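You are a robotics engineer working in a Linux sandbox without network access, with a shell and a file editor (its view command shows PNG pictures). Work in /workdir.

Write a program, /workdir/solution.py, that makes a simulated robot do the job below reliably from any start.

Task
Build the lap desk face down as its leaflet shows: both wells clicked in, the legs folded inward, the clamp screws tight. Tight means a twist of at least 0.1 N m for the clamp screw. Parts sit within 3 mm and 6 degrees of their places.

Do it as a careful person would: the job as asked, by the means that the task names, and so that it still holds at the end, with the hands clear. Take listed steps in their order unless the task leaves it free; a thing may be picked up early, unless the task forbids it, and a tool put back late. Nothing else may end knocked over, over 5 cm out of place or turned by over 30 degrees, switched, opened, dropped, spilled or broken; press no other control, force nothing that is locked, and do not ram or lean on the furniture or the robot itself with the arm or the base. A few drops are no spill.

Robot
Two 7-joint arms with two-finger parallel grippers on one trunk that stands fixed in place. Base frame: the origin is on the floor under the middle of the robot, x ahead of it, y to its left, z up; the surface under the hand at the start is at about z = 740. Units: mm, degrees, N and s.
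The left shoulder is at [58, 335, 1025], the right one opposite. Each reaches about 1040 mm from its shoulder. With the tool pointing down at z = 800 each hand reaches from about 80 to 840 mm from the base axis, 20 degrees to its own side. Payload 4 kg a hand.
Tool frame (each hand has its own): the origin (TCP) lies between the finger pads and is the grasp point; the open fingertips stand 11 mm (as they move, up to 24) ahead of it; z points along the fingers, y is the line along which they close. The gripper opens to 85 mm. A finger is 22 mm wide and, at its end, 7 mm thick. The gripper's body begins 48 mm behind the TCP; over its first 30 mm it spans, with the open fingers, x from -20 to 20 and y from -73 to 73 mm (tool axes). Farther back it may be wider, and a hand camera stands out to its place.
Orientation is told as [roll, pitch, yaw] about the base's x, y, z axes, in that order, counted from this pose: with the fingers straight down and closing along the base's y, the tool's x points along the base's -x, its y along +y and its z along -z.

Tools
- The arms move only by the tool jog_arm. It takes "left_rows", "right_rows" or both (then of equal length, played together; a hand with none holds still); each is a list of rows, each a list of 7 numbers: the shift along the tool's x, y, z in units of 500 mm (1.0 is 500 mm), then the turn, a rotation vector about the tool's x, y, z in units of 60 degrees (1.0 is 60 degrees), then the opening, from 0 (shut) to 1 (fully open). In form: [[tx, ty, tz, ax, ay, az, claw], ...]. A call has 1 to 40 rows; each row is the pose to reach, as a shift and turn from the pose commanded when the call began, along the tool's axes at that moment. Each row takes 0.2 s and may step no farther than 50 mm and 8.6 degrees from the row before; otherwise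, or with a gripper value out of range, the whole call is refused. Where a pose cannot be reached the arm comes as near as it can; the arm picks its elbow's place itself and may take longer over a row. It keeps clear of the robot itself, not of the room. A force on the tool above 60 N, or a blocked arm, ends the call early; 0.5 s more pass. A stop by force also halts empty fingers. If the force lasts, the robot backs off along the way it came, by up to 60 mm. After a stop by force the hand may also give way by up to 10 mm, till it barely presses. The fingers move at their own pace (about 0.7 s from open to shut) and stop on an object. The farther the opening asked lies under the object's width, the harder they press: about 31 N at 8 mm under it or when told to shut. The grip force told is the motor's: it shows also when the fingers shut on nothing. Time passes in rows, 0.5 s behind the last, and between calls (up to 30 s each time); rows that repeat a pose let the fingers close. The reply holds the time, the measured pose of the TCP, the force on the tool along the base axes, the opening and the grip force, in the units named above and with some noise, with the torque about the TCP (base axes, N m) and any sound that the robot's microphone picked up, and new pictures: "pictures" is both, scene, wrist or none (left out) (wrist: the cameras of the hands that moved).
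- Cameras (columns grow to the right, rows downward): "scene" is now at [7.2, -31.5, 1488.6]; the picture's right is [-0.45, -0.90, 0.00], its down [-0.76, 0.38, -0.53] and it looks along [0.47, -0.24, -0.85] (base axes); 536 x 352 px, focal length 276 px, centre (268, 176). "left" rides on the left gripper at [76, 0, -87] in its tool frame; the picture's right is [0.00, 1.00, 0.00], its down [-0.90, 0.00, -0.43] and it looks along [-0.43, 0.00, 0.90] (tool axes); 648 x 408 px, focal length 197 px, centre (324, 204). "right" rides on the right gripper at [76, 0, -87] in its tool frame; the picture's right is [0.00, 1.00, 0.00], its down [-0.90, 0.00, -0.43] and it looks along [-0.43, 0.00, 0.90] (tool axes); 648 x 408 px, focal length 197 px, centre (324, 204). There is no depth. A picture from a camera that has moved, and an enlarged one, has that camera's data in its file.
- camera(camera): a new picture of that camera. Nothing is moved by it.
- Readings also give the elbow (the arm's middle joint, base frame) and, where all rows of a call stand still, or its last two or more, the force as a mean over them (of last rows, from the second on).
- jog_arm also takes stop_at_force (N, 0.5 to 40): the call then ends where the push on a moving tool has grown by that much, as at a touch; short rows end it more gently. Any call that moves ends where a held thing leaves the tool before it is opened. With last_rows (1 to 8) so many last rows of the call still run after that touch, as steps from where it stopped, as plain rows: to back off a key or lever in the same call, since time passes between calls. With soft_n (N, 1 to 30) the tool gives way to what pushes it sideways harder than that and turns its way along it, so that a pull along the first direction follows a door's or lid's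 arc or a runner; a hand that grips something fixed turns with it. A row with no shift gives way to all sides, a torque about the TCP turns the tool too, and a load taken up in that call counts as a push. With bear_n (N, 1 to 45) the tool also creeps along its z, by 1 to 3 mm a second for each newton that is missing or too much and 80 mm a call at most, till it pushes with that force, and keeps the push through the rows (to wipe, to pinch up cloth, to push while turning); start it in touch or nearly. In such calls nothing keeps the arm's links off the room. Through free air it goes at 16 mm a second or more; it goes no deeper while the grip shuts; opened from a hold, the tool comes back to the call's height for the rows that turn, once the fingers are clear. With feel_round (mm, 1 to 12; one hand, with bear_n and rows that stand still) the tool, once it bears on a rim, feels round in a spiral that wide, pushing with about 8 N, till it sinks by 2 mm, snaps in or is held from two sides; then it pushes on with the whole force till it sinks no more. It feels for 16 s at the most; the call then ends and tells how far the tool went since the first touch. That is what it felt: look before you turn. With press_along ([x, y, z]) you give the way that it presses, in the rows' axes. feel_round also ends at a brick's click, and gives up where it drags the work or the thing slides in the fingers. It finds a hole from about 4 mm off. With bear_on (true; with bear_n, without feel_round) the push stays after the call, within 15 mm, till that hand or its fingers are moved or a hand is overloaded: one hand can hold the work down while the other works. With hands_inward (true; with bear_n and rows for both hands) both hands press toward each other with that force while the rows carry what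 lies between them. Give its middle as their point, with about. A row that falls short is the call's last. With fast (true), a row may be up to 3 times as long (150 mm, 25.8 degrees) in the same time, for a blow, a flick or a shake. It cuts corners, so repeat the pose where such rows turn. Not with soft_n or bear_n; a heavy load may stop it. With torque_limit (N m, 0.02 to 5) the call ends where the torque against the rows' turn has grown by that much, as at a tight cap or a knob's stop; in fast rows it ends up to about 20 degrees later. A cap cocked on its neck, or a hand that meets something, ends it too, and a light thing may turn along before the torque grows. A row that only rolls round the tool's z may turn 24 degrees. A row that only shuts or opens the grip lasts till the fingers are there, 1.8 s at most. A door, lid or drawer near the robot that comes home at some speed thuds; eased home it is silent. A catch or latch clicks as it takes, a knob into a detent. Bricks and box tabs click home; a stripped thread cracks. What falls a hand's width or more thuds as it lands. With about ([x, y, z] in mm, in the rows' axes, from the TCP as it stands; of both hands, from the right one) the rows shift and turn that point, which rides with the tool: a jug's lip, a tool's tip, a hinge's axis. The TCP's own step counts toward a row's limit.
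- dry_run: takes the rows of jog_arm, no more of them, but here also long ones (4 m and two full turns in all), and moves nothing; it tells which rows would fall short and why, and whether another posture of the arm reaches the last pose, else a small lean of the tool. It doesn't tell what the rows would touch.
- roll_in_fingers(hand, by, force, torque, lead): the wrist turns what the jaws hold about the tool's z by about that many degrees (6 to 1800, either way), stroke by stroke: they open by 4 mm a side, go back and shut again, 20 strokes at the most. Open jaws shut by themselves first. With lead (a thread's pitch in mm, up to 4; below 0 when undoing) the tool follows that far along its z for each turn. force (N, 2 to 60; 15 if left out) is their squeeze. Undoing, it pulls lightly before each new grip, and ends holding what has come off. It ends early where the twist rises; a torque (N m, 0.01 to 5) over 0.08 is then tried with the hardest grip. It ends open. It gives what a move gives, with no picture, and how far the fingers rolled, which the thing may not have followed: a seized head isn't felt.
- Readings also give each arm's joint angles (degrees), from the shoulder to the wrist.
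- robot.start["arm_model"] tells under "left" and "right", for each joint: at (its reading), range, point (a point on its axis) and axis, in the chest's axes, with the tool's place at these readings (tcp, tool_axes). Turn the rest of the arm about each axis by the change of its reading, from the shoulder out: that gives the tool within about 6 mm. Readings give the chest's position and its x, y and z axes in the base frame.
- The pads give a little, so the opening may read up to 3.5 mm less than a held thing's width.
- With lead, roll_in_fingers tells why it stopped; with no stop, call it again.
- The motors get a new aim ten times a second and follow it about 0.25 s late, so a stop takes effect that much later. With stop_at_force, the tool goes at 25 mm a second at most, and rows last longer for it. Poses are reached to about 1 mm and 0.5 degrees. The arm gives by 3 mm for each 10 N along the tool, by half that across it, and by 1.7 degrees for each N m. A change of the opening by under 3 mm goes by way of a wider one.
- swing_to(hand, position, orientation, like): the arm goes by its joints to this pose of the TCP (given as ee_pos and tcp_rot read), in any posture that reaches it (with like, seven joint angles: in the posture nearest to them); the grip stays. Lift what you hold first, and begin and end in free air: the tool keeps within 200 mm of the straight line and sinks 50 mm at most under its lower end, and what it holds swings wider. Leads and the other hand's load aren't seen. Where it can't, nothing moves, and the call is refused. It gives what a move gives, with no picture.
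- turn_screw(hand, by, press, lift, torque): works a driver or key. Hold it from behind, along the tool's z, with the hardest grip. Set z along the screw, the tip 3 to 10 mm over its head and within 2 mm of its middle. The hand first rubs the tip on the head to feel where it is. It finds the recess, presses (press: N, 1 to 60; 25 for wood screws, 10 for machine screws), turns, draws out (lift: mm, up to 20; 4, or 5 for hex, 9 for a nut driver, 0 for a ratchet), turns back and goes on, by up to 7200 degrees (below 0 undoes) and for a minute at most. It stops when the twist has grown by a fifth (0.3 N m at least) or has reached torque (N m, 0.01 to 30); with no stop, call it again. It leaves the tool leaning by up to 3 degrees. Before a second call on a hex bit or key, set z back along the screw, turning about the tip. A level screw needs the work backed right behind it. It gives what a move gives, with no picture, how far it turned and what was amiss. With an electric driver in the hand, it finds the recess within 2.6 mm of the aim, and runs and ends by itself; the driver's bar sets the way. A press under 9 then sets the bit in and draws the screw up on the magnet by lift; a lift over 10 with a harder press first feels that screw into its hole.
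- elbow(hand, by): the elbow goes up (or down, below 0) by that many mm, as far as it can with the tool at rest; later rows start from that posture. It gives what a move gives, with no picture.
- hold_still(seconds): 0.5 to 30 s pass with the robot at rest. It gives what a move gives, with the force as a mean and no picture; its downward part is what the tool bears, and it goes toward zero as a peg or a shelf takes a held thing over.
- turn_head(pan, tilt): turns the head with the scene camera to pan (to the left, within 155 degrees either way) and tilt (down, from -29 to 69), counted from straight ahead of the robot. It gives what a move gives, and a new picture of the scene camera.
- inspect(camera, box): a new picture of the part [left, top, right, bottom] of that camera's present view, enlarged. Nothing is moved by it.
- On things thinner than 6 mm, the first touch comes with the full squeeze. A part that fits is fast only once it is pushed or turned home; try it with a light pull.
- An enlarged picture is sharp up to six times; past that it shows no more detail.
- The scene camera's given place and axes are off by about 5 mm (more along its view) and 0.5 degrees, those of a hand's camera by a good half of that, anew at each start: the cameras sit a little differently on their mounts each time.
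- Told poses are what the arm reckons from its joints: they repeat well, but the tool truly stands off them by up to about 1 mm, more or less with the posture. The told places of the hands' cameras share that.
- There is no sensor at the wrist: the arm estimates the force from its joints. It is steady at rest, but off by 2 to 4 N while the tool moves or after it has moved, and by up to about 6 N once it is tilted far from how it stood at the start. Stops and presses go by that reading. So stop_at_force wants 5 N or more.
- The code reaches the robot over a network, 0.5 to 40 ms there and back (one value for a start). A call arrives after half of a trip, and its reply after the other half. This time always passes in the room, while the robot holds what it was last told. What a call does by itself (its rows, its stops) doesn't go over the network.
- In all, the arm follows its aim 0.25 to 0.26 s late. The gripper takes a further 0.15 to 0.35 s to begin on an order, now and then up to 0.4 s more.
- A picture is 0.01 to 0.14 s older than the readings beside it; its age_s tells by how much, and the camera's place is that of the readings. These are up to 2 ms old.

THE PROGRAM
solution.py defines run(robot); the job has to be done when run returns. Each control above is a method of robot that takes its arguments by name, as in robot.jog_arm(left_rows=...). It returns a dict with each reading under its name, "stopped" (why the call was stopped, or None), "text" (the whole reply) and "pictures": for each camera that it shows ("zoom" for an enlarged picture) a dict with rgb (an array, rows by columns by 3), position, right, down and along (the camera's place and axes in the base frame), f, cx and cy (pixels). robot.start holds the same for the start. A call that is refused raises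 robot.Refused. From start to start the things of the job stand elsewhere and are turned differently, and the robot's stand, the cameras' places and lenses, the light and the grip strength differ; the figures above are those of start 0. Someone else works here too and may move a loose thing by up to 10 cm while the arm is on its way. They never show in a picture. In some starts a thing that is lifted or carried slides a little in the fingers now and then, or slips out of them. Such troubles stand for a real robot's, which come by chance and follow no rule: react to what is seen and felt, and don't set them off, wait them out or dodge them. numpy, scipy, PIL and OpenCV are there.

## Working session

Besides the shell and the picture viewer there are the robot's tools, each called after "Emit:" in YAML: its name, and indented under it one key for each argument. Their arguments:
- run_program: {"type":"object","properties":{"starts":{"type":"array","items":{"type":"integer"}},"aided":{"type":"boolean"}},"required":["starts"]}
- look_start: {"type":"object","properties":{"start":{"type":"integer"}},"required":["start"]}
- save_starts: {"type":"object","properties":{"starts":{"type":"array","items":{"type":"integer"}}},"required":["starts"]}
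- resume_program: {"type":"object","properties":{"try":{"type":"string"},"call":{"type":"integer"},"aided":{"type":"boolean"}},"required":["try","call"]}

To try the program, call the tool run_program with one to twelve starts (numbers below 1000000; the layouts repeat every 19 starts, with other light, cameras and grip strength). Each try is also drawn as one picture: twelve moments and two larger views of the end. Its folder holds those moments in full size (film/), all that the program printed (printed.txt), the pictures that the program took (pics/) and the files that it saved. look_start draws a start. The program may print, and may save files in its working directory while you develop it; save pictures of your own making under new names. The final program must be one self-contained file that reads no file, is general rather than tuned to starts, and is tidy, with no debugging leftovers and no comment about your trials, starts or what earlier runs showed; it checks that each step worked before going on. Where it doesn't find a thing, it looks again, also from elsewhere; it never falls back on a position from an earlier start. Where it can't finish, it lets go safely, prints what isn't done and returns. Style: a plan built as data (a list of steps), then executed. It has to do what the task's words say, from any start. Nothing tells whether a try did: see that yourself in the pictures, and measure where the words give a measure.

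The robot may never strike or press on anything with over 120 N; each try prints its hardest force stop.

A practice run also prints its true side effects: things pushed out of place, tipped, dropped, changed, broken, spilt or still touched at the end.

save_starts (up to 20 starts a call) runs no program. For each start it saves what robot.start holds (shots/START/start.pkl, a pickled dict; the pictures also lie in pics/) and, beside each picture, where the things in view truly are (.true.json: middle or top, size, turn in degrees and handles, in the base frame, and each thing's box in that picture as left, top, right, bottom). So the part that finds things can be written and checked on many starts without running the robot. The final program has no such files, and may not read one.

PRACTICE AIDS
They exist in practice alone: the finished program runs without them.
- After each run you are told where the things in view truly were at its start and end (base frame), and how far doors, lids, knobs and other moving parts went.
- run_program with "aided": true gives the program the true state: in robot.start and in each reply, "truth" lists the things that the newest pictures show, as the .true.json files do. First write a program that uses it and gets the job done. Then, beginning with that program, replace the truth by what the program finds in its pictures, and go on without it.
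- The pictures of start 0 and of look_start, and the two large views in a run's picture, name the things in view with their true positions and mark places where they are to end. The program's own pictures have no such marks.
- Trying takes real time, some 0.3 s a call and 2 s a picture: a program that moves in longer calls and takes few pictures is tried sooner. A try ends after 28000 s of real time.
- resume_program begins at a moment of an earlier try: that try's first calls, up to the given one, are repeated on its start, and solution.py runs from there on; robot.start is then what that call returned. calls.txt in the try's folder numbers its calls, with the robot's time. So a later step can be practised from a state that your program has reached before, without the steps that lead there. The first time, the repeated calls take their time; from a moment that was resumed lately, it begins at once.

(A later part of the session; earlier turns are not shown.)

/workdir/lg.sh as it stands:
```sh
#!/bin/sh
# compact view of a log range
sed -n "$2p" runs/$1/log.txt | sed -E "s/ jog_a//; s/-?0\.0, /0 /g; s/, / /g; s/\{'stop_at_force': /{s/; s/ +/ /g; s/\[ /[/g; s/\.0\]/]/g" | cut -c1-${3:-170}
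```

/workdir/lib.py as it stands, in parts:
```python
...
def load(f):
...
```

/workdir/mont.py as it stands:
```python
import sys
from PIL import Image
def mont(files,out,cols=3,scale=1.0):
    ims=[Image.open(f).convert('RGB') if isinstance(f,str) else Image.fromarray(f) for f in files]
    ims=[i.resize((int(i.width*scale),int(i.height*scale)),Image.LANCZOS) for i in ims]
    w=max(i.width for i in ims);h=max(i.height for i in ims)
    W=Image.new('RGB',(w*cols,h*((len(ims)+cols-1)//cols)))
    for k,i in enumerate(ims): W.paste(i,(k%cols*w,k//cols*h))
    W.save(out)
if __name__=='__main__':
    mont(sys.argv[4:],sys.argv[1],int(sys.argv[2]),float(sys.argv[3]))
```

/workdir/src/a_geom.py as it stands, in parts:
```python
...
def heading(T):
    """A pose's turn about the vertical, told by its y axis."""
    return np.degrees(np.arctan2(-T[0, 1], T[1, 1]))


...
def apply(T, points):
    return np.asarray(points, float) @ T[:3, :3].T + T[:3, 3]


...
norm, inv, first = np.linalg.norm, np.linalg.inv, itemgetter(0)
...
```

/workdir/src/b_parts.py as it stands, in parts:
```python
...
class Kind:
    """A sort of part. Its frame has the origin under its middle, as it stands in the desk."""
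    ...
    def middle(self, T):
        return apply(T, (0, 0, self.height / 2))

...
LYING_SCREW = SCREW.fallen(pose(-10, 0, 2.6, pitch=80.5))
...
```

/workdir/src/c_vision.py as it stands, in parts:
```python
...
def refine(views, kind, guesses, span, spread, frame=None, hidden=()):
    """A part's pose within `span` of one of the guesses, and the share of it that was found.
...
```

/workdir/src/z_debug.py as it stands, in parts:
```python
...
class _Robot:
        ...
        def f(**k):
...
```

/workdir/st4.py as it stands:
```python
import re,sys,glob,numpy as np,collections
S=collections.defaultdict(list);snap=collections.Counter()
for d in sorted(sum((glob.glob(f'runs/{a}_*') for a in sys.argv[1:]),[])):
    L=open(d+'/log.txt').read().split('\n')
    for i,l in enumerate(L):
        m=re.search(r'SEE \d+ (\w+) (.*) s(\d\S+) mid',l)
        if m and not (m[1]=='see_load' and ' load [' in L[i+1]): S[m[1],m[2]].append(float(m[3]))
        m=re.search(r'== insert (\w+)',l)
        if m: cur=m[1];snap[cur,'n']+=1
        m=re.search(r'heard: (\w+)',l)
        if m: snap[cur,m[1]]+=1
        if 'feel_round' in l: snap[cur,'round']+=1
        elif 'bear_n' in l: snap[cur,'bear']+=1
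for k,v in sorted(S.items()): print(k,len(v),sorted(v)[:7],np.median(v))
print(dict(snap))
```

```bash
cd /workdir && grep -n "#59[6-9]\|#60[0-9]" runs/032_start3/log.txt | cut -d: -f1 | sed -n '1p;$p' | tr '\n' ',' | sed 's/,$//' > /tmp/r; ./lg.sh 032_start3 $(cat /tmp/r) 210; python3 st4.py 032; python3 st4.py 026
```

```text
1126.9 #596 SEE 134 see_screw screw head s0.65 mid[320.73 -189.18 764.97] ypr[-94.9 -0. -0.01] d[0.26 0.11 0. ] TRUE [321 -189 765] y180 t0
1126.9 #596 == fit screw 4
1126.9 #596 == choose screw 4
1126.9 #596 chose right [523.65 126.8 740. 177.66 0. 0. ] [504.03 127.6 763.91 177.66 54. 0. ] 24.6
1126.9 #596 == pick right 
1128.1 #597 r 2x[0 0 -15.1 0 0 0 19] p[320.2 -190 812.2] r[0.1 -0.2 -5.1] F[-0.4 -0.5 -0.5] T0.1 g19.6/0.2 q3,7=-10.3,135.5 ey-276
1138.0 #598 r swing p[504.2 127.5 809.8] r[0.2 -0.2 177.8] F[0.1 -0.9 0.6] T0.25 g19.6/0.1 q3,7=1.5,-47.2 ey-78
1140.5 #599 r 10x[0 0 0 0 54.0 0 19] p[503.5 128.2 810.3] r[-0.4 53.9 177.4] F[-0.2 -1.1 1.5] T-0.01 g19.6/0.0 q3,7=52.7,-97.1 ey57
1141.9 #600 r 2x[0 0 0 0 0 0 24.6] p[504.6 128.0 810.3] r[-0.4 53.9 177.5] F[1.0 -0.6 0.8] T-0.11 g24.3/0.0 q3,7=52.7,-97.0 ey57
1141.9 #601 SEE 135 see_loose screw s0.23 mid[514.84 130.37 750.31] ypr[177.66 0. 0. ] d[-8.81 3.57 -0.01] TRUE [527 130 744] y75 t80
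1141.9 #601 SEE 136 see_loose LYING s0.66 mid[526.31 129.38 745.55] ypr[174.59 0. 0. ] d[2.66 2.58 0.02] TRUE [527 130 744] y75 t80
1143.4 #602 r 2x[-6.6 -3.7 8.0 -2.5 0 1.8 24.6] p[506.8 131.3 799.7] r[0.2 54.0 174.8] F[1.7 -3.1 2.1] T0.26 g24.3/0.1 q3,7=50.5,-100.0 ey62
1146.2 #603 r 10x[-29.1 0 21.2 0 0 0 24.6] {s7} p[507.7 131.6 768.7] r[0.2 54.0 174.9] F[0.6 -2.2 2.7] T0.16 g24.3/0.2 q3,7=50.4,-101.8 ey71 stopped in row 10 (right hand): the force on the tool changed by as m
1146.2 #603 !! pick something is in the way of the screw
1146.2 #603 !! fit something is in the way of the screw
1146.2 #603 == look_over_table
1148.7 #604 r 10x[73.6 0.2 -53.4 0 0 0 24.6] p[506.7 130.7 859.7] r[0.1 53.9 174.8] F[0.8 -1.1 0.7] T0.01 g24.3/0.0 q3,7=51.3,-94.9 ey40
1151.2 #605 r 10x[0 0 0 0.1 -54.0 0.1 24.6] p[506.4 130.9 860.2] r[-0.3 0.2 174.8] F[-1.0 0.5 1] T-0.07 g24.3/0.1 q3,7=6.3,-48.1 ey-78
1159.1 #606 r swing p[480.4 -364.7 1179.9] r[-0.2 0.1 -90.2] F[0.4 0 -1.2] T0.02 g24.3/0.1 q3,7=-1.5,94.3 ey-347
1160.2 #607 r 3x[0 0 0 0 0 0 24.6] p[480.4 -364.7 1179.9] r[-0.2 0.1 -90.3] F[0.4 -0.3 -0.3] T0.0 g24.3/0.0 q3,7=-1.5,94.3 ey-347
('calibrate_hand', 'board') 51 [0.87, 0.91, 0.93, 0.93, 0.93, 0.94, 0.94] 0.95
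('check_seat', 'clamp') 36 [0.69, 0.7, 0.73, 0.74, 0.75, 0.75, 0.75] 0.8
('check_seat', 'crayon well') 10 [0.98, 0.99, 0.99, 0.99, 0.99, 0.99, 0.99] 0.99
('check_seat', 'leg') 18 [0.66, 0.71, 0.72, 0.73, 0.73, 0.74, 0.76] 0.77
('check_seat', 'pen well') 10 [1.0, 1.0, 1.0, 1.0, 1.0, 1.0, 1.0] 1.0
('check_seat', 'screw head') 29 [0.59, 0.72, 0.76, 0.76, 0.77, 0.78, 0.79] 0.83
('see_board', 'board') 505 [0.89, 0.89, 0.9, 0.9, 0.9, 0.91, 0.91] 1.0
('see_load', 'LYING') 3 [0.77, 0.85, 0.9] 0.85
('see_load', 'clamp') 36 [0.53, 0.58, 0.61, 0.63, 0.68, 0.77, 0.77] 0.825
('see_load', 'crayon well') 10 [0.55, 0.92, 0.95, 0.96, 0.96, 0.97, 0.97] 0.965
('see_load', 'leg') 27 [0.25, 0.25, 0.26, 0.27, 0.28, 0.33, 0.34] 0.8
('see_load', 'pen well') 12 [0.16, 0.32, 0.99, 0.99, 0.99, 0.99, 1.0] 0.995
('see_load', 'screw') 26 [0.58, 0.7, 0.71, 0.71, 0.72, 0.72, 0.72] 0.78
('see_loose', 'LYING') 72 [0.16, 0.2, 0.21, 0.21, 0.21, 0.22, 0.22] 0.36
('see_loose', 'clamp') 36 [0.57, 0.58, 0.65, 0.68, 0.68, 0.68, 0.7] 0.895
('see_loose', 'crayon well') 10 [0.96, 0.97, 0.98, 0.98, 0.99, 0.99, 0.99] 0.99
('see_loose', 'leg') 20 [0.64, 0.68, 0.71, 0.71, 0.72, 0.72, 0.72] 0.73
('see_loose', 'pen well') 11 [0.87, 0.87, 0.87, 0.89, 0.9, 0.91, 0.95] 0.91
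('see_loose', 'screw') 72 [0.06, 0.07, 0.13, 0.14, 0.16, 0.16, 0.17] 0.7
('see_screw', 'screw head') 294 [0.56, 0.58, 0.58, 0.58, 0.58, 0.59, 0.59] 0.73
{('pen', 'n'): 12, ('pen', 'snap'): 10, ('crayon', 'n'): 10, ('crayon', 'snap'): 10, ('leg', 'n'): 24, ('clamp', 'n'): 36, ('screw', 'n'): 29, ('leg', 'bear'): 4, ('clamp', 'bear'): 3, ('pen', 'bear'): 2, ('pen', 'round'): 2, ('clamp', 'round'): 1, ('screw', 'bear'): 2, ('screw', 'round'): 2}
('calibrate_hand', 'board') 51 [0.92, 0.93, 0.93, 0.93, 0.94, 0.94, 0.94] 0.96
('check_seat', 'clamp') 36 [0.74, 0.74, 0.75, 0.75, 0.77, 0.78, 0.78] 0.81
('check_seat', 'crayon well') 9 [0.99, 0.99, 0.99, 0.99, 0.99, 1.0, 1.0] 0.99
('check_seat', 'leg') 18 [0.65, 0.73, 0.73, 0.73, 0.76, 0.78, 0.78] 0.79
('check_seat', 'pen well') 10 [1.0, 1.0, 1.0, 1.0, 1.0, 1.0, 1.0] 1.0
('check_seat', 'screw head') 35 [0.75, 0.75, 0.76, 0.78, 0.78, 0.79, 0.8] 0.83
('see_board', 'board') 568 [0.86, 0.88, 0.89, 0.9, 0.9, 0.91, 0.91] 1.0
('see_load', 'clamp') 36 [0.23, 0.56, 0.62, 0.63, 0.65, 0.71, 0.73] 0.79
('see_load', 'crayon well') 33 [0.53, 0.82, 0.82, 0.83, 0.83, 0.83, 0.86] 0.96
('see_load', 'leg') 19 [0.5, 0.55, 0.65, 0.82, 0.84, 0.84, 0.84] 0.85
('see_load', 'pen well') 10 [0.98, 0.99, 0.99, 0.99, 0.99, 0.99, 0.99] 0.99
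('see_load', 'screw') 35 [0.53, 0.59, 0.6, 0.62, 0.66, 0.69, 0.71] 0.81
('see_loose', 'clamp') 36 [0.59, 0.65, 0.65, 0.66, 0.68, 0.71, 0.72] 0.895
('see_loose', 'crayon well') 22 [0.0, 0.8, 0.96, 0.97, 0.97, 0.98, 0.98] 0.985
('see_loose', 'leg') 18 [0.68, 0.69, 0.71, 0.72, 0.73, 0.73, 0.73] 0.76
('see_loose', 'pen well') 10 [0.87, 0.89, 0.9, 0.91, 0.92, 0.92, 0.92] 0.92
('see_loose', 'screw') 41 [0.0, 0.1, 0.12, 0.13, 0.2, 0.23, 0.66] 0.85
('see_screw', 'screw head') 327 [0.59, 0.6, 0.6, 0.6, 0.6, 0.61, 0.62] 0.73
{('pen', 'n'): 10, ('pen', 'snap'): 10, ('crayon', 'n'): 33, ('crayon', 'snap'): 9, ('leg', 'n'): 19, ('clamp', 'n'): 36, ('screw', 'n'): 35, ('crayon', 'pop'): 1, ('clamp', 'bear'): 2, ('clamp', 'round'): 1, ('crayon', 'bear'): 24, ('crayon', 'round'): 24, ('leg', 'bear'): 1, ('screw', 'bear'): 1}
```

```bash
cd /workdir && cat > t8.py <<'E'
from lib import *
def arc(r,z,a,N): return apply(LYING_SCREW.tumble,np.array([(-r*np.cos(t),r*np.sin(t),z) for t in np.linspace(-a,a,N)]))
fs=[f for f in sorted(glob.glob('runs/032_*/see*.pkl')) if (lambda d:d['kind']=='lying' and d['fn']=='see_loose')(pickle.load(open(f,'rb')))]
th=lambda n:[arc(2.8,z,.7,n) for z in np.arange(1.5,15.1,1)]
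Ks=[Kind('screw',LYING_SCREW.solids,'busy',360,marks=m) for m in (th(6)+[arc(5.35,z,1.2,20) for z in (16.1,19.3)],th(3)+[arc(5.35,z,1.2,20) for z in (16.1,19.3)],th(4)+[arc(5.35,z,1.2,30) for z in (16.1,)])]
from multiprocessing import Pool
def job(f):
    d=load(f);v=d['views'][0];t=d['true'];out=[]
    for kind in Ks:
        T,s=refine([v],kind,d['guesses'],d['span'],d['spread'])
        out.append(f"{s:.2f} e{norm((LYING_SCREW.middle(T)-t['centre'])[:2]):5.1f} y{heading(T):5.0f}")
    return (bool(t['tilt']>30),bool(norm(t['centre']-LYING_SCREW.middle(d['T']))<20),f[14:-4],out)
with Pool(2) as p: R=p.map(job,fs)
for r in sorted(R):
    if r[0]: print(r[2],' | '.join(r[3]))
print('standing max',[max(float(r[3][i][:4]) for r in R if not r[0]) for i in range(len(Ks))])
E
time python3 t8.py; grep -n "see_load pen well s0.[0-4]" runs/032_*/log.txt | cut -c1-220;  grep -n "feel_round" runs/032_*/log.txt | cut -c1-60
```

```text
11/see138 0.19 e378.0 y -159 | 0.21 e377.9 y -159 | 0.16 e380.3 y  -26
11/see140 0.21 e267.7 y -176 | 0.32 e261.7 y  -89 | 0.24 e267.5 y -176
11/see142 0.15 e256.1 y   18 | 0.18 e256.1 y   17 | 0.23 e256.0 y   17
17/see139 0.32 e198.8 y   88 | 0.36 e198.8 y   88 | 0.37 e198.8 y   88
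17/see141 0.27 e199.5 y  -94 | 0.30 e199.5 y  -94 | 0.39 e199.6 y   88
10/see149 0.61 e  0.3 y  -82 | 0.64 e  0.3 y  -82 | 0.64 e  0.3 y  -82
10/see151 0.54 e  0.3 y   84 | 0.57 e  0.5 y   84 | 0.57 e  0.6 y   84
10/see153 0.55 e  0.8 y -150 | 0.57 e  0.8 y -150 | 0.55 e  0.8 y -150
11/see136 0.62 e  0.4 y -130 | 0.64 e  0.4 y -130 | 0.63 e  0.3 y -130
12/see136 0.63 e  0.9 y  -77 | 0.63 e  0.9 y  -77 | 0.62 e  0.9 y  -77
12/see138 0.64 e  0.8 y  -77 | 0.63 e  0.7 y  -77 | 0.64 e  0.7 y  -77
13/see151 0.66 e  0.8 y -115 | 0.61 e  0.8 y -115 | 0.58 e  0.8 y -115
13/see156 0.48 e  0.2 y -149 | 0.49 e  0.3 y -149 | 0.52 e  0.2 y -149
13/see160 0.48 e  0.4 y   78 | 0.45 e  0.3 y   78 | 0.49 e  0.4 y   78
13/see162 0.29 e  0.5 y   82 | 0.28 e  0.6 y   82 | 0.30 e  0.6 y   83
14/see141 0.44 e  0.8 y  150 | 0.43 e  1.2 y  151 | 0.45 e  0.9 y  150
16/see139 0.65 e  0.3 y   64 | 0.66 e  0.2 y   64 | 0.70 e  0.2 y   64
16/see141 0.51 e  0.3 y -120 | 0.54 e  0.3 y -120 | 0.56 e  0.3 y -120
17/see112 0.66 e  0.5 y -127 | 0.66 e  0.5 y -127 | 0.69 e  0.5 y -127
17/see137 0.71 e  1.2 y  103 | 0.74 e  1.2 y  103 | 0.75 e  1.2 y  103
18/see143 0.49 e  1.0 y -114 | 0.45 e  1.0 y -113 | 0.49 e  0.9 y -113
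18/see145 0.53 e  1.7 y -109 | 0.45 e  0.7 y -106 | 0.46 e  0.4 y -116
18/see147 0.53 e  0.8 y -106 | 0.47 e  0.7 y -106 | 0.48 e  0.7 y -106
18/see149 0.54 e  1.4 y -107 | 0.46 e  1.3 y -107 | 0.43 e  0.8 y -116
18/see151 0.49 e  0.6 y -117 | 0.46 e  0.6 y -117 | 0.46 e  1.1 y -106
3/see136 0.44 e  1.5 y  170 | 0.65 e  0.8 y  175 | 0.43 e  1.6 y  170
3/see138 0.63 e  0.6 y  175 | 0.60 e  0.6 y  175 | 0.60 e  0.6 y  175
standing max [0.33, 0.42, 0.34]
runs/032_start13/log.txt:34:  73.7 #34 SEE 005 see_load pen well s0.16 mid[ 337.88 -131.98  802.16] ypr[-89.93  -0.14   0.24] d[-0.55  0.69 -0.  ] TRUE [339, -133, 793] y4 t0
runs/032_start13/log.txt:35:  73.7 #34 SEE 006 see_load pen well s0.46 mid[ 342.12 -137.72  801.04] ypr[-90.19 -10.8    3.1 ] d[ 3.69 -5.05 -1.12] TRUE [339, -133, 793] y4 t0
runs/032_start13/log.txt:47:  99.1 #43 SEE 008 see_load pen well s0.32 mid[ 339.32 -130.51  801.88] ypr[-89.87   0.17  -0.02] d[0.19 1.7  0.27] TRUE [335, -125, 797] y4 t18
runs/032_start13/log.txt:42:  96.6 #40    r jog_a 8x[0.0, 0.
runs/032_start13/log.txt:55: 122.9 #49    r jog_a 8x[0.0, 0.
runs/032_start13/log.txt:201: 306.6 #150    r jog_a 8x[0.0, 
runs/032_start16/log.txt:792:1130.3 #651    l jog_a 8x[0.0, 
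runs/032_start17/log.txt:631: 916.5 #511    l jog_a 8x[0.0, 
real	1m59.177s
user	3m50.335s
sys	0m0.499s
```

```bash
cd /workdir && ./lg.sh 032_start13 26,75 190; echo; ./lg.sh 032_start13 186,210 190
```

```text
 59.1 #27 SEE 004 see_loose pen well s0.87 mid[532.03 -226. 752.85] ypr[-0.2 0. 0. ] d[0.71 0.16 -0.4 ] TRUE [532 -226 753] y90 t0
 60.1 #28 r 2x[0.7 0 10.4 0 0 0 60] p[531.8 -226.3 810.2] r[0 -0.2 -165.4] F[0.7 1.4 0.4] T0.1 g60.5/0.1 q3,7=-0.5,2.0 ey-280
 62.6 #29 r 10x[0 0 36.0 0 0 0 60] {s7} p[531.5 -226.0 774.8] r[0 -0.2 -165.4] F[0.8 1.8 0.5] T-0.23 g60.1/0.1 q3,7=-0.5,1.9 ey-276
 64.7 #30 r 2x[0 0 0 0 0 0 0] p[531.5 -226.1 774.8] r[0 -0.2 -165.4] F[0.8 1.6 0.8] T-0.14 g46.4/26.5 q3,7=-0.5,2.0 ey-276
 66.2 #31 r 5x[0 0 -46.0 0 0 0 0] p[532.4 -225.3 821.4] r[0 -0.2 -165.4] F[1.3 1.2 -1.9] T0.0 g46.4/27.0 q3,7=-0.6,1.9 ey-281
 66.2 #31 == insert pen well 
 72.5 #32 r swing p[338.2 -132.0 824.2] r[-0.2 0 104.9] F[2.5 0.8 -0.3] T-0.31 g46.0/26.4 q3,7=1.8,-109.0 ey-226
 73.7 #33 r 3x[0 0 0 0 -0.2 0 0] p[338.2 -132.1 824.1] r[-0.2 0 104.9] F[2.4 0.8 -0.3] T-0.29 g46.0/27.0 q3,7=1.8,-109.0 ey-226
 73.7 #34 SEE 005 see_load pen well s0.16 mid[337.88 -131.98 802.16] ypr[-89.93 -0.14 0.24] d[-0.55 0.69 -0. ] TRUE [339 -133 793] y4 t0
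 73.7 #34 SEE 006 see_load pen well s0.46 mid[342.12 -137.72 801.04] ypr[-90.19 -10.8 3.1 ] d[3.69 -5.05 -1.12] TRUE [339 -133 793] y4 t0
 73.7 #34 load [9.02 -2.26 36.07 -164.94 -10.86 -2.9 ]
 73.7 #35 SEE 007 see_board board s0.95 mid[338.82 -54.95 745.8 ] ypr[-90.08 0.03 0.01] d[0.1 0.26 -0.2 ] TRUE [339 -55 755] y-90 t0
 74.9 #36 r 2x[-1.5 2.1 8.3 0 -11.0 0 0] p[335.7 -130.5 816.2] r[-0.3 -11.3 104.7] F[0.6 0.3 0.4] T-0.13 g46.0/26.7 q3,7=-11.9,-89.8 ey-282
 76.6 #37 r 6x[4.5 0 22.6 0 0 0 0] {s7} p[337.6 -130.6 794.7] r[-0.4 -11.3 104.5] F[2.4 0.6 3.5] T-0.13 g46.0/26.2 q3,7=-12.3,-88.7 ey-276
 77.8 #38 r 12x[3.3 0 16.7 0 0 0 0] {s7} p[338.5 -131.2 793.8] r[-0.9 -11.3 104.4] F[3.4 0.3 1.5] T-0.05 g46.0/26.9 q3,7=-12.5,-88.5 ey-277 stopped in row 3 (right hand): the force on the to
 79.9 #39 r 8x[0 0 0 0 0 0 0] {'bear_n': 25} p[338.9 -132.4 788.1] r[-0.9 -11.1 104.7] F[1.2 -2.9 25.2] T-0.05 g46.4/26.9 q3,7=-12.2,-88.0 ey-275
 96.6 #40 r 8x[0 0 0 0 0 0 0] {'feel_round': 2 'bear_n': 25} p[338.9 -132.3 788.1] r[-0.4 -11.6 105.4] F[1.3 3.6 8.2] T-0.21 g46.4/26.8 q3,7=-11.9,-85.0 ey-275 the right tool went since the 
 96.6 #40 inserted False
 96.6 #40 == insert pen well 
 98.0 #41 r 4x[-7.7 -0.3 -37.3 0 0 0 0] p[338.7 -133.4 823.7] r[0 -11.4 104.8] F[0.8 1.2 -1.2] T-0.07 g46.4/25.9 q3,7=-9.8,-87.1 ey-281
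 99.1 #42 r 3x[-3.2 2.0 -1.8 0 0.1 0.1 0] p[336.5 -131.1 825.5] r[0 -11.4 104.8] F[1.2 0.1 -0.3] T-0.19 g46.4/26.7 q3,7=-9.8,-87.6 ey-280
 99.1 #43 SEE 008 see_load pen well s0.32 mid[339.32 -130.51 801.88] ypr[-89.87 0.17 -0.02] d[0.19 1.7 0.27] TRUE [335 -125 797] y4 t18
 99.1 #43 SEE 009 see_load pen well s0.55 mid[336.95 -127.02 799.04] ypr[-90.18 10.09 -2.68] d[-2.18 5.2 -2.57] TRUE [335 -125 797] y4 t18
 99.1 #43 load [1.7 -1.48 39.94 -165.26 -0.93 -0.25]
 99.1 #44 SEE 010 see_board board s0.96 mid[338.35 -52.98 746.08] ypr[-90.43 0.02 0. ] d[-0.47 1.97 0.08] TRUE [338 -53 755] y-90 t0
 100.3 #45 r 2x[0 -0.4 7.0 0 10.3 0.4 0] p[336.8 -129.3 818.9] r[-0.2 -1.1 104.4] F[-0.8 -0.1 0] T-0.19 g46.4/26.2 q3,7=3.2,-105.8 ey-222
 102.1 #46 r 6x[0.4 0 23.0 0 0 0 0] {s7} p[335.9 -129.5 795.7] r[-0.1 -1.1 104.4] F[-0.5 0.8 1.2] T-0.21 g46.4/26.7 q3,7=2.7,-105.2 ey-209
 103.9 #47 r 12x[0.3 0 17.0 0 0 0 0] {s7} p[336.5 -129.4 791.5] r[-0.2 -1.1 104.4] F[-0.1 0.4 2.5] T-0.13 g46.4/26.4 q3,7=2.6,-104.9 ey-208 stopped in row 6 (right hand): the force on the to
 106.1 #48 r 8x[0 0 0 0 0 0 0] {'bear_n': 25} p[337.3 -130.9 787.2] r[-0.6 -1.1 104.3] F[-1.4 -4.5 27.2] T-0.2 g46.4/26.8 q3,7=2.8,-104.7 ey-206
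 122.9 #49 r 8x[0 0 0 0 0 0 0] {'feel_round': 2 'bear_n': 25} p[337.5 -131.2 787.3] r[-0.4 -0.9 105.1] F[-0.4 1.4 7.3] T-0.16 g46.4/26.5 q3,7=4.1,-102.4 ey-202 the right tool went since the 
 122.9 #49 inserted False
 122.9 #49 == set_down pen well
 122.9 #49 == free_spot pen well
 125.5 #50 r 4x[-0.6 -0.3 -39.1 0 0 0 0] p[338.2 -132.8 823.5] r[0 -1.0 104.4] F[1.7 0.3 -1] T-0.26 g46.4/26.9 q3,7=5.6,-103.3 ey-222
 129.1 #51 r swing p[307.2 198.6 836.1] r[0.1 0.1 -165.3] F[1.8 -0.6 -0.9] T-0.31 g46.4/26.2 q3,7=-0.2,-50.3 ey-49
 130.2 #52 r 3x[0 0 0 0 -1.0 0 0] p[307.4 198.5 835.9] r[-0.2 -0.9 -165.3] F[2.5 -0.6 -0.6] T-0.04 g46.4/26.6 q3,7=-0.7,-49.6 ey-50
 133.2 #53 r 11x[0.9 0 52.0 0 0 0 0] {s7} p[307.3 198.6 787.1] r[-0.2 -0.8 -165.3] F[0.8 -0.3 2.3] T-0.25 g46.4/26.3 q3,7=-0.7,-49.6 ey-33 stopped in row 11 (right hand): the force on the to
 134.5 #54 r 2x[0 0 0 0 0 0 54] p[307.3 198.6 787] r[-0.2 -0.8 -165.3] F[1.3 -0.5 1.3] T-0.33 g54.0/0.0 q3,7=-0.7,-49.6 ey-33
 135.4 #55 r 2x[-0.3 -0.1 -18.8 0 0 0 54] p[307.2 198.5 806.2] r[-0.2 -0.8 -165.3] F[0.3 -0.2 -2.3] T-0.35 g54.0/0.1 q3,7=-0.7,-49.6 ey-40
 135.4 #55 == choose pen well
 135.4 #55 chose right [307.9 200. 740. 0. 0. 0. ] [307.9 200. 775.12 -120. -0. 0. ] 60
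 135.4 #55 == pick right 
 138.5 #56 r swing p[307.9 200.3 820.9] r[0.2 0 -119.9] F[1.0 -1.2 2.3] T-0.36 g54.0/0.0 q3,7=-0.8,-5.4 ey-44
 139.6 #57 r 3x[0 0 0 0 0 0 54] p[307.8 200.3 821] r[0.1 0 -120] F[1.1 -1.2 2.7] T-0.23 g54.0/0.1 q3,7=-0.8,-5.4 ey-44
 140.8 #58 r 2x[0 0 0 0 0 0 60] p[307.9 200.3 821] r[0.1 0 -120] F[1.0 -1.4 2.6] T-0.23 g60.1/0.1 q3,7=-0.8,-5.4 ey-44
 140.8 #59 SEE 011 see_loose pen well s0.98 mid[296.99 197.24 752.71] ypr[0. 0. 0.] d[-10.9 -2.76 -0.54] TRUE [297 197 753] y94 t0
 141.8 #60 r 2x[-7.8 -8.1 10.5 0 0 0 60] p[297.3 197.5 810.9] r[0.2 0 -119.9] F[0.9 0.2 1.7] T-0.03 g60.1/0.0 q3,7=-0.8,-6.3 ey-42
 144.3 #61 r 10x[0 0 36.0 0 0 0 60] {s7} p[297.0 197.1 774] r[0.2 -0.1 -120] F[2.1 -0.1 1.4] T-0.13 g60.1/0.0 q3,7=-0.8,-6.4 ey-29
 146.3 #62 r 2x[0 0 0 0 0 0 0] p[296.9 197.2 774.9] r[0.2 -0.1 -119.9] F[2.0 -0.2 1] T-0.31 g46.0/26.8 q3,7=-0.8,-6.4 ey-29
 147.9 #63 r 5x[0 0 -46.0 0 0 0 0] p[296.6 197.2 821] r[0.2 -0.1 -119.9] F[0.1 1.6 -1.6] T-0.26 g46.0/26.1 q3,7=-1.1,-6.5 ey-46

 268.9 #138 r 2x[-0.1 -0.5 10.4 0 0 -0.2 54] p[396.1 234.0 802] r[0 0 -54.8] F[1.3 0.7 0.9] T-0.33 g54.4/0.2 q3,7=-0.7,65.8 ey-19
 271.4 #139 r 10x[0 0 36.0 0 0 0 54] {s7} p[395.3 233.4 765.3] r[0 0 -54.8] F[0.2 0.6 -0.1] T-0.06 g54.4/0.1 q3,7=-0.9,65.7 ey-12
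 272.7 #140 r 2x[0 0 0 0 0 0 0] p[395.4 233.4 765.8] r[0 0 -54.8] F[0.5 0.8 -0.3] T-0.03 g39.9/26.8 q3,7=-0.9,65.7 ey-12
 274.2 #141 r 5x[0 0 -46.0 0 0 0 0] p[395.2 233.7 811.5] r[0 0 -54.8] F[0.7 -0.1 -2.5] T-0.15 g39.9/26.2 q3,7=-1.2,65.5 ey-22
 274.2 #141 == insert clamp 1 
 281.4 #142 r swing p[287.5 87.1 833.7] r[-0.1 0 179.4] F[0.4 2.0 -0.9] T-0.2 g39.9/27.0 q3,7=0.4,-61.4 ey-113
 282.5 #143 r 3x[0 0 0 0 0 0 0] p[287.7 87.1 833.8] r[-0.1 0 179.4] F[0.5 1.4 -0.7] T-0.26 g39.9/26.9 q3,7=0.4,-61.3 ey-113
 282.5 #144 SEE 036 see_load clamp s0.53 mid[289.51 87.03 811.11] ypr[-91.45 0.1 -0. ] d[1.74 -0.11 -0.84] TRUE [289 87 810] y-91 t0
 282.5 #144 SEE 037 see_load clamp s0.59 mid[288.91 87.34 810.48] ypr[-90.63 0.09 1.53] d[1.14 0.21 -1.46] TRUE [289 87 810] y-91 t0
 282.5 #144 load [1.81 0.09 26.99 -89.15 0. -0. ]
 282.5 #145 SEE 038 see_board board s1.00 mid[337.64 -53.47 745.93] ypr[-90.38 0.02 0.01] d[-1.16 -0.04 -0.07] TRUE [338 -53 755] y-90 t0
 283.8 #146 r 2x[-3.1 0.1 9.0 0 0 -1.2 0] p[284.3 87.1 824.9] r[-0.1 0 -179.6] F[0.4 0.6 2] T-0.39 g39.9/26.8 q3,7=0.2,-60.9 ey-109
 285.5 #147 r 6x[0 0 24.0 0 0 0 0] {s7} p[284.3 86.6 800.3] r[-0.1 0 -179.6] F[1.7 1.0 -0.2] T-0.23 g39.9/26.3 q3,7=0.2,-60.9 ey-96
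 287.7 #148 r 11x[0 0 16.0 0 0 0 0] {s7} p[285.5 87.1 794.5] r[-0.1 0 -179.6] F[1.5 0.4 0.2] T0.01 g39.9/26.5 q3,7=0.2,-60.7 ey-93 stopped in row 8 (right hand): the force on the tool change
 289.8 #149 r 8x[0 0 0 0 0 0 0] {'bear_n': 10} p[285.5 87.4 794.4] r[-0.3 0 -179.6] F[1.4 -2.2 9.3] T-0.04 g39.9/26.3 q3,7=0.1,-60.7 ey-94
 306.6 #150 r 8x[0 0 0 0 0 0 0] {'feel_round': 2 'bear_n': 10} p[284.8 86.8 791.3] r[0.4 1.1 -179.7] F[2.1 -1.4 6.6] T-0.33 g39.9/27.3 q3,7=1.5,-61.9 ey-88 the right tool went since the firs
 306.6 #150 inserted True
 308.3 #151 r 2x[0 0 0 0 0 0 48] p[284.8 86.6 791.4] r[0.4 1.1 -179.7] F[0.3 -0.3 -0.9] T-0.17 g48.1/0.1 q3,7=1.6,-61.9 ey-88
 310.0 #152 r 6x[0.7 0.4 -35.1 0 0 0 48] p[282.6 84.8 822.5] r[0.4 1.1 -179.7] F[1.6 0.8 -1.5] T-0.18 g48.1/0.1 q3,7=1.6,-62.0 ey-106
 310.0 #152 == check_seat clamp 1
 310.0 #153 SEE 039 see_board board s1.00 mid[337.44 -53.61 745.91] ypr[-90.3 -0. 0.01] d[-0.2 -0.15 -0.09] TRUE [338 -53 755] y-90 t0
 310.0 #154 SEE 040 check_seat clamp s0.84 mid[285.72 86.26 766.46] ypr[-89.9 -0.11 1.15] d[-0.44 -0.39 0.26] TRUE [286 86 767] y-90 t0
 310.0 #154 == fit clamp 2
 310.0 #154 == choose clamp 2
 310.0 #154 chose right [456.56 204.88 740. 57.16 0. 0. ] [456.56 204.88 766. 147.16 0. 0. ] 54
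```

```bash
cd /workdir && ./lg.sh 032_start16 783,798 200; echo; ./lg.sh 032_start17 622,637 200; echo;  grep -n "see_load leg" runs/032_start7/log.txt | head -1;  grep -n "slipped" runs/032_start11/log.txt | head -1
```

```text
1120.0 #644 l 6x[0 0 0 0 -26.6 0 0] p[362.3 -154.3 839.2] r[-0.1 -26.7 165.2] F[0.4 -2.2 1.4] T-0.21 g10.5/29.9 q3,7=-7.3,-36.1 ey54
1120.0 #645 SEE 142 see_load LYING s0.85 mid[349.14 -150.49 817.21] ypr[164.46 -80.6 0.44] d[0.77 0.07 0.19] TRUE [347 -150 817] y-90 t1
1120.0 #645 SEE 143 see_load LYING s0.91 mid[351.94 -151.25 818.47] ypr[162.68 -85. 2. ] d[3.57 -0.68 1.45] TRUE [347 -150 817] y-90 t1
1120.0 #645 load [-6.82 -0.3 29.06 0.34 -53.9 -0.05]
1120.0 #646 SEE 144 see_board board s0.98 mid[396.89 3.14 746.02] ypr[90.55 0. -0.01] d[-1.7 0.4 0.02] TRUE [399 3 755] y90 t0
1121.2 #647 l 2x[2.6 0.3 10.1 0 0 -0.5 0] p[360.4 -153.8 828.6] r[-0.1 -26.7 165.7] F[0.6 -2.8 1.8] T-0.35 g10.5/30.2 q3,7=-7.3,-36.3 ey53
1122.9 #648 l 6x[9.8 0.1 19.7 0 0 0 0] {s7} p[360.6 -154.0 806.5] r[-0.1 -26.6 165.7] F[0.3 -2.2 2.5] T-0.12 g10.5/29.2 q3,7=-7.2,-35.7 ey50
1124.7 #649 l 13x[8.1 0.1 16.1 0 0 0 0] {s7} p[360.7 -154.2 804.8] r[-0.1 -26.7 165.7] F[-0.1 -2.0 2.8] T-0.13 g10.5/29.9 q3,7=-7.2,-35.6 ey49 stopped in row 6 (left hand): the force on the tool chang
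1126.8 #650 l 8x[0 0 0 0 0 0 0] {'bear_n': 8} p[360.9 -154.5 804.6] r[0 -26.8 165.6] F[-0.1 -1.1 8.6] T-0.14 g10.5/29.8 q3,7=-7.3,-35.6 ey49
1130.3 #651 l 8x[0 0 0 0 0 0 0] {'feel_round': 2 'bear_n': 8} p[362.4 -156.2 794.7] r[0.5 -25.8 166.1] F[0.1 -1.5 1.9] T-0.37 g10.5/29.5 q3,7=-7.1,-35.6 ey50 the left tool went since the first touch: 
1130.3 #651 inserted True
1131.7 #652 l 2x[0 0 0 0 0 0 18.6] p[362.4 -156.1 794.5] r[0.5 -25.8 166.1] F[-0.4 -2.2 0.7] T-0.35 g18.5/0.0 q3,7=-7.1,-35.6 ey50
1133.4 #653 l 6x[-15.2 0.2 -31.3 0 0 0 18.6] p[362.5 -156.6 829.3] r[0.5 -25.8 166.1] F[0.7 -2.8 0.1] T-0.32 g18.5/0.0 q3,7=-7.2,-36.5 ey55
1133.4 #653 == check_seat screw 4
1133.4 #654 SEE 145 see_board board s0.95 mid[396.47 1.33 746.04] ypr[90.7 0. 0. ] d[-0.41 -1.81 0.04] TRUE [398 1 755] y90 t0
1133.4 #655 SEE 146 check_seat screw head s0.72 mid[346.54 -151.99 771.12] ypr[90.7 0.15 0.2 ] d[0.19 -0.1 -0.06] TRUE [347 -152 771] y-88 t0

 906.5 #504 l 6x[0 0 0 0 -26.6 0 0] p[288.2 -134.4 839.5] r[0.1 -26.5 129.7] F[-1.8 0.5 -0.6] T-0.19 g10.4/23.1 q3,7=-2.3,-10.7 ey19
 906.5 #505 SEE 113 see_load LYING s0.90 mid[279.29 -123.78 817.64] ypr[130.35 -80.4 -0.34] d[0.63 -0.79 0.19] TRUE [278 -122 817] y144 t1
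 906.5 #505 SEE 114 see_load LYING s0.84 mid[280.58 -125.37 818.52] ypr[130.83 -88.44 -0.84] d[1.92 -2.37 1.08] TRUE [278 -122 817] y144 t1
 906.5 #505 load [-7.12 0.06 29.01 -0.32 -53.9 0.02]
 906.5 #506 SEE 115 see_board board s0.99 mid[343.55 25.04 745.81] ypr[84.45 -0.02 0.03] d[-0.89 0.68 -0.19] TRUE [344 25 755] y84 t0
 907.8 #507 l 2x[2.9 0.3 10.5 0.1 -0.1 0.4 0] p[286.4 -133.8 829.1] r[0.1 -26.4 129.1] F[-1.2 1.4 2.4] T-0.05 g10.4/23.2 q3,7=-2.4,-10.4 ey17
 909.5 #508 l 6x[9.9 -0.1 19.7 0 0 0 0] {s7} p[286.2 -133.2 806.8] r[0.1 -26.4 129.2] F[-1.3 0.5 -0.2] T-0.13 g10.4/22.5 q3,7=-2.4,-10.2 ey12
 911.3 #509 l 13x[8.1 0 16.1 0 0 0 0] {s7} p[286.4 -133.6 804.4] r[0.1 -26.5 129.1] F[-1.2 -0.2 0.5] T-0.17 g10.4/23.1 q3,7=-2.4,-10.2 ey11 stopped in row 6 (left hand): the force on the tool changed 
 913.4 #510 l 8x[0 0 0 0 0 0 0] {'bear_n': 8} p[287.3 -134.5 803.8] r[0.3 -26.6 129.1] F[-1.2 -0.3 8.9] T-0.2 g10.4/23.2 q3,7=-2.5,-10.1 ey10
 916.5 #511 l 8x[0 0 0 0 0 0 0] {'feel_round': 2 'bear_n': 8} p[287.0 -134.0 793.7] r[0 -25.0 129.1] F[-0.7 -1.3 0.2] T-0.01 g10.4/22.8 q3,7=-2.4,-10.2 ey12 the left tool went since the first touch: [
 916.5 #511 inserted True
 917.9 #512 l 2x[0 0 0 0 0 0 18.6] p[287.0 -134.0 793.6] r[0 -25.0 129.1] F[-1.5 -0.1 -0.6] T-0.07 g18.9/0.2 q3,7=-2.4,-10.2 ey12
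 919.6 #513 l 6x[-14.7 0 -31.6 0 0 0 18.6] p[286.9 -133.8 828.2] r[0 -24.9 129.1] F[-0.4 -1.2 -0.3] T-0.08 g18.9/0.0 q3,7=-2.6,-10.5 ey20
 919.6 #513 == check_seat screw 3
 919.6 #514 SEE 116 see_board board s0.97 mid[343.51 24.94 745.54] ypr[84.33 -0.03 0.03] d[-0.04 -0.1 -0.46] TRUE [344 25 755] y84 t0
 919.6 #515 SEE 117 check_seat screw head s0.79 mid[277.04 -121.94 770.81] ypr[84.33 -0.27 0.28] d[0.32 -0.14 0.19] TRUE [277 -122 771] y144 t0

91: 152.7 #73 SEE 017 see_load leg s0.48 mid[342.52  54.65 803.22] ypr[-90.96   0.    -0.2 ] d[-2.24  0.05 -0.09] TRUE [314, 55, 804] y-91 t0
86: 130.1 #68 !! pick the leg slipped out of the fingers
```

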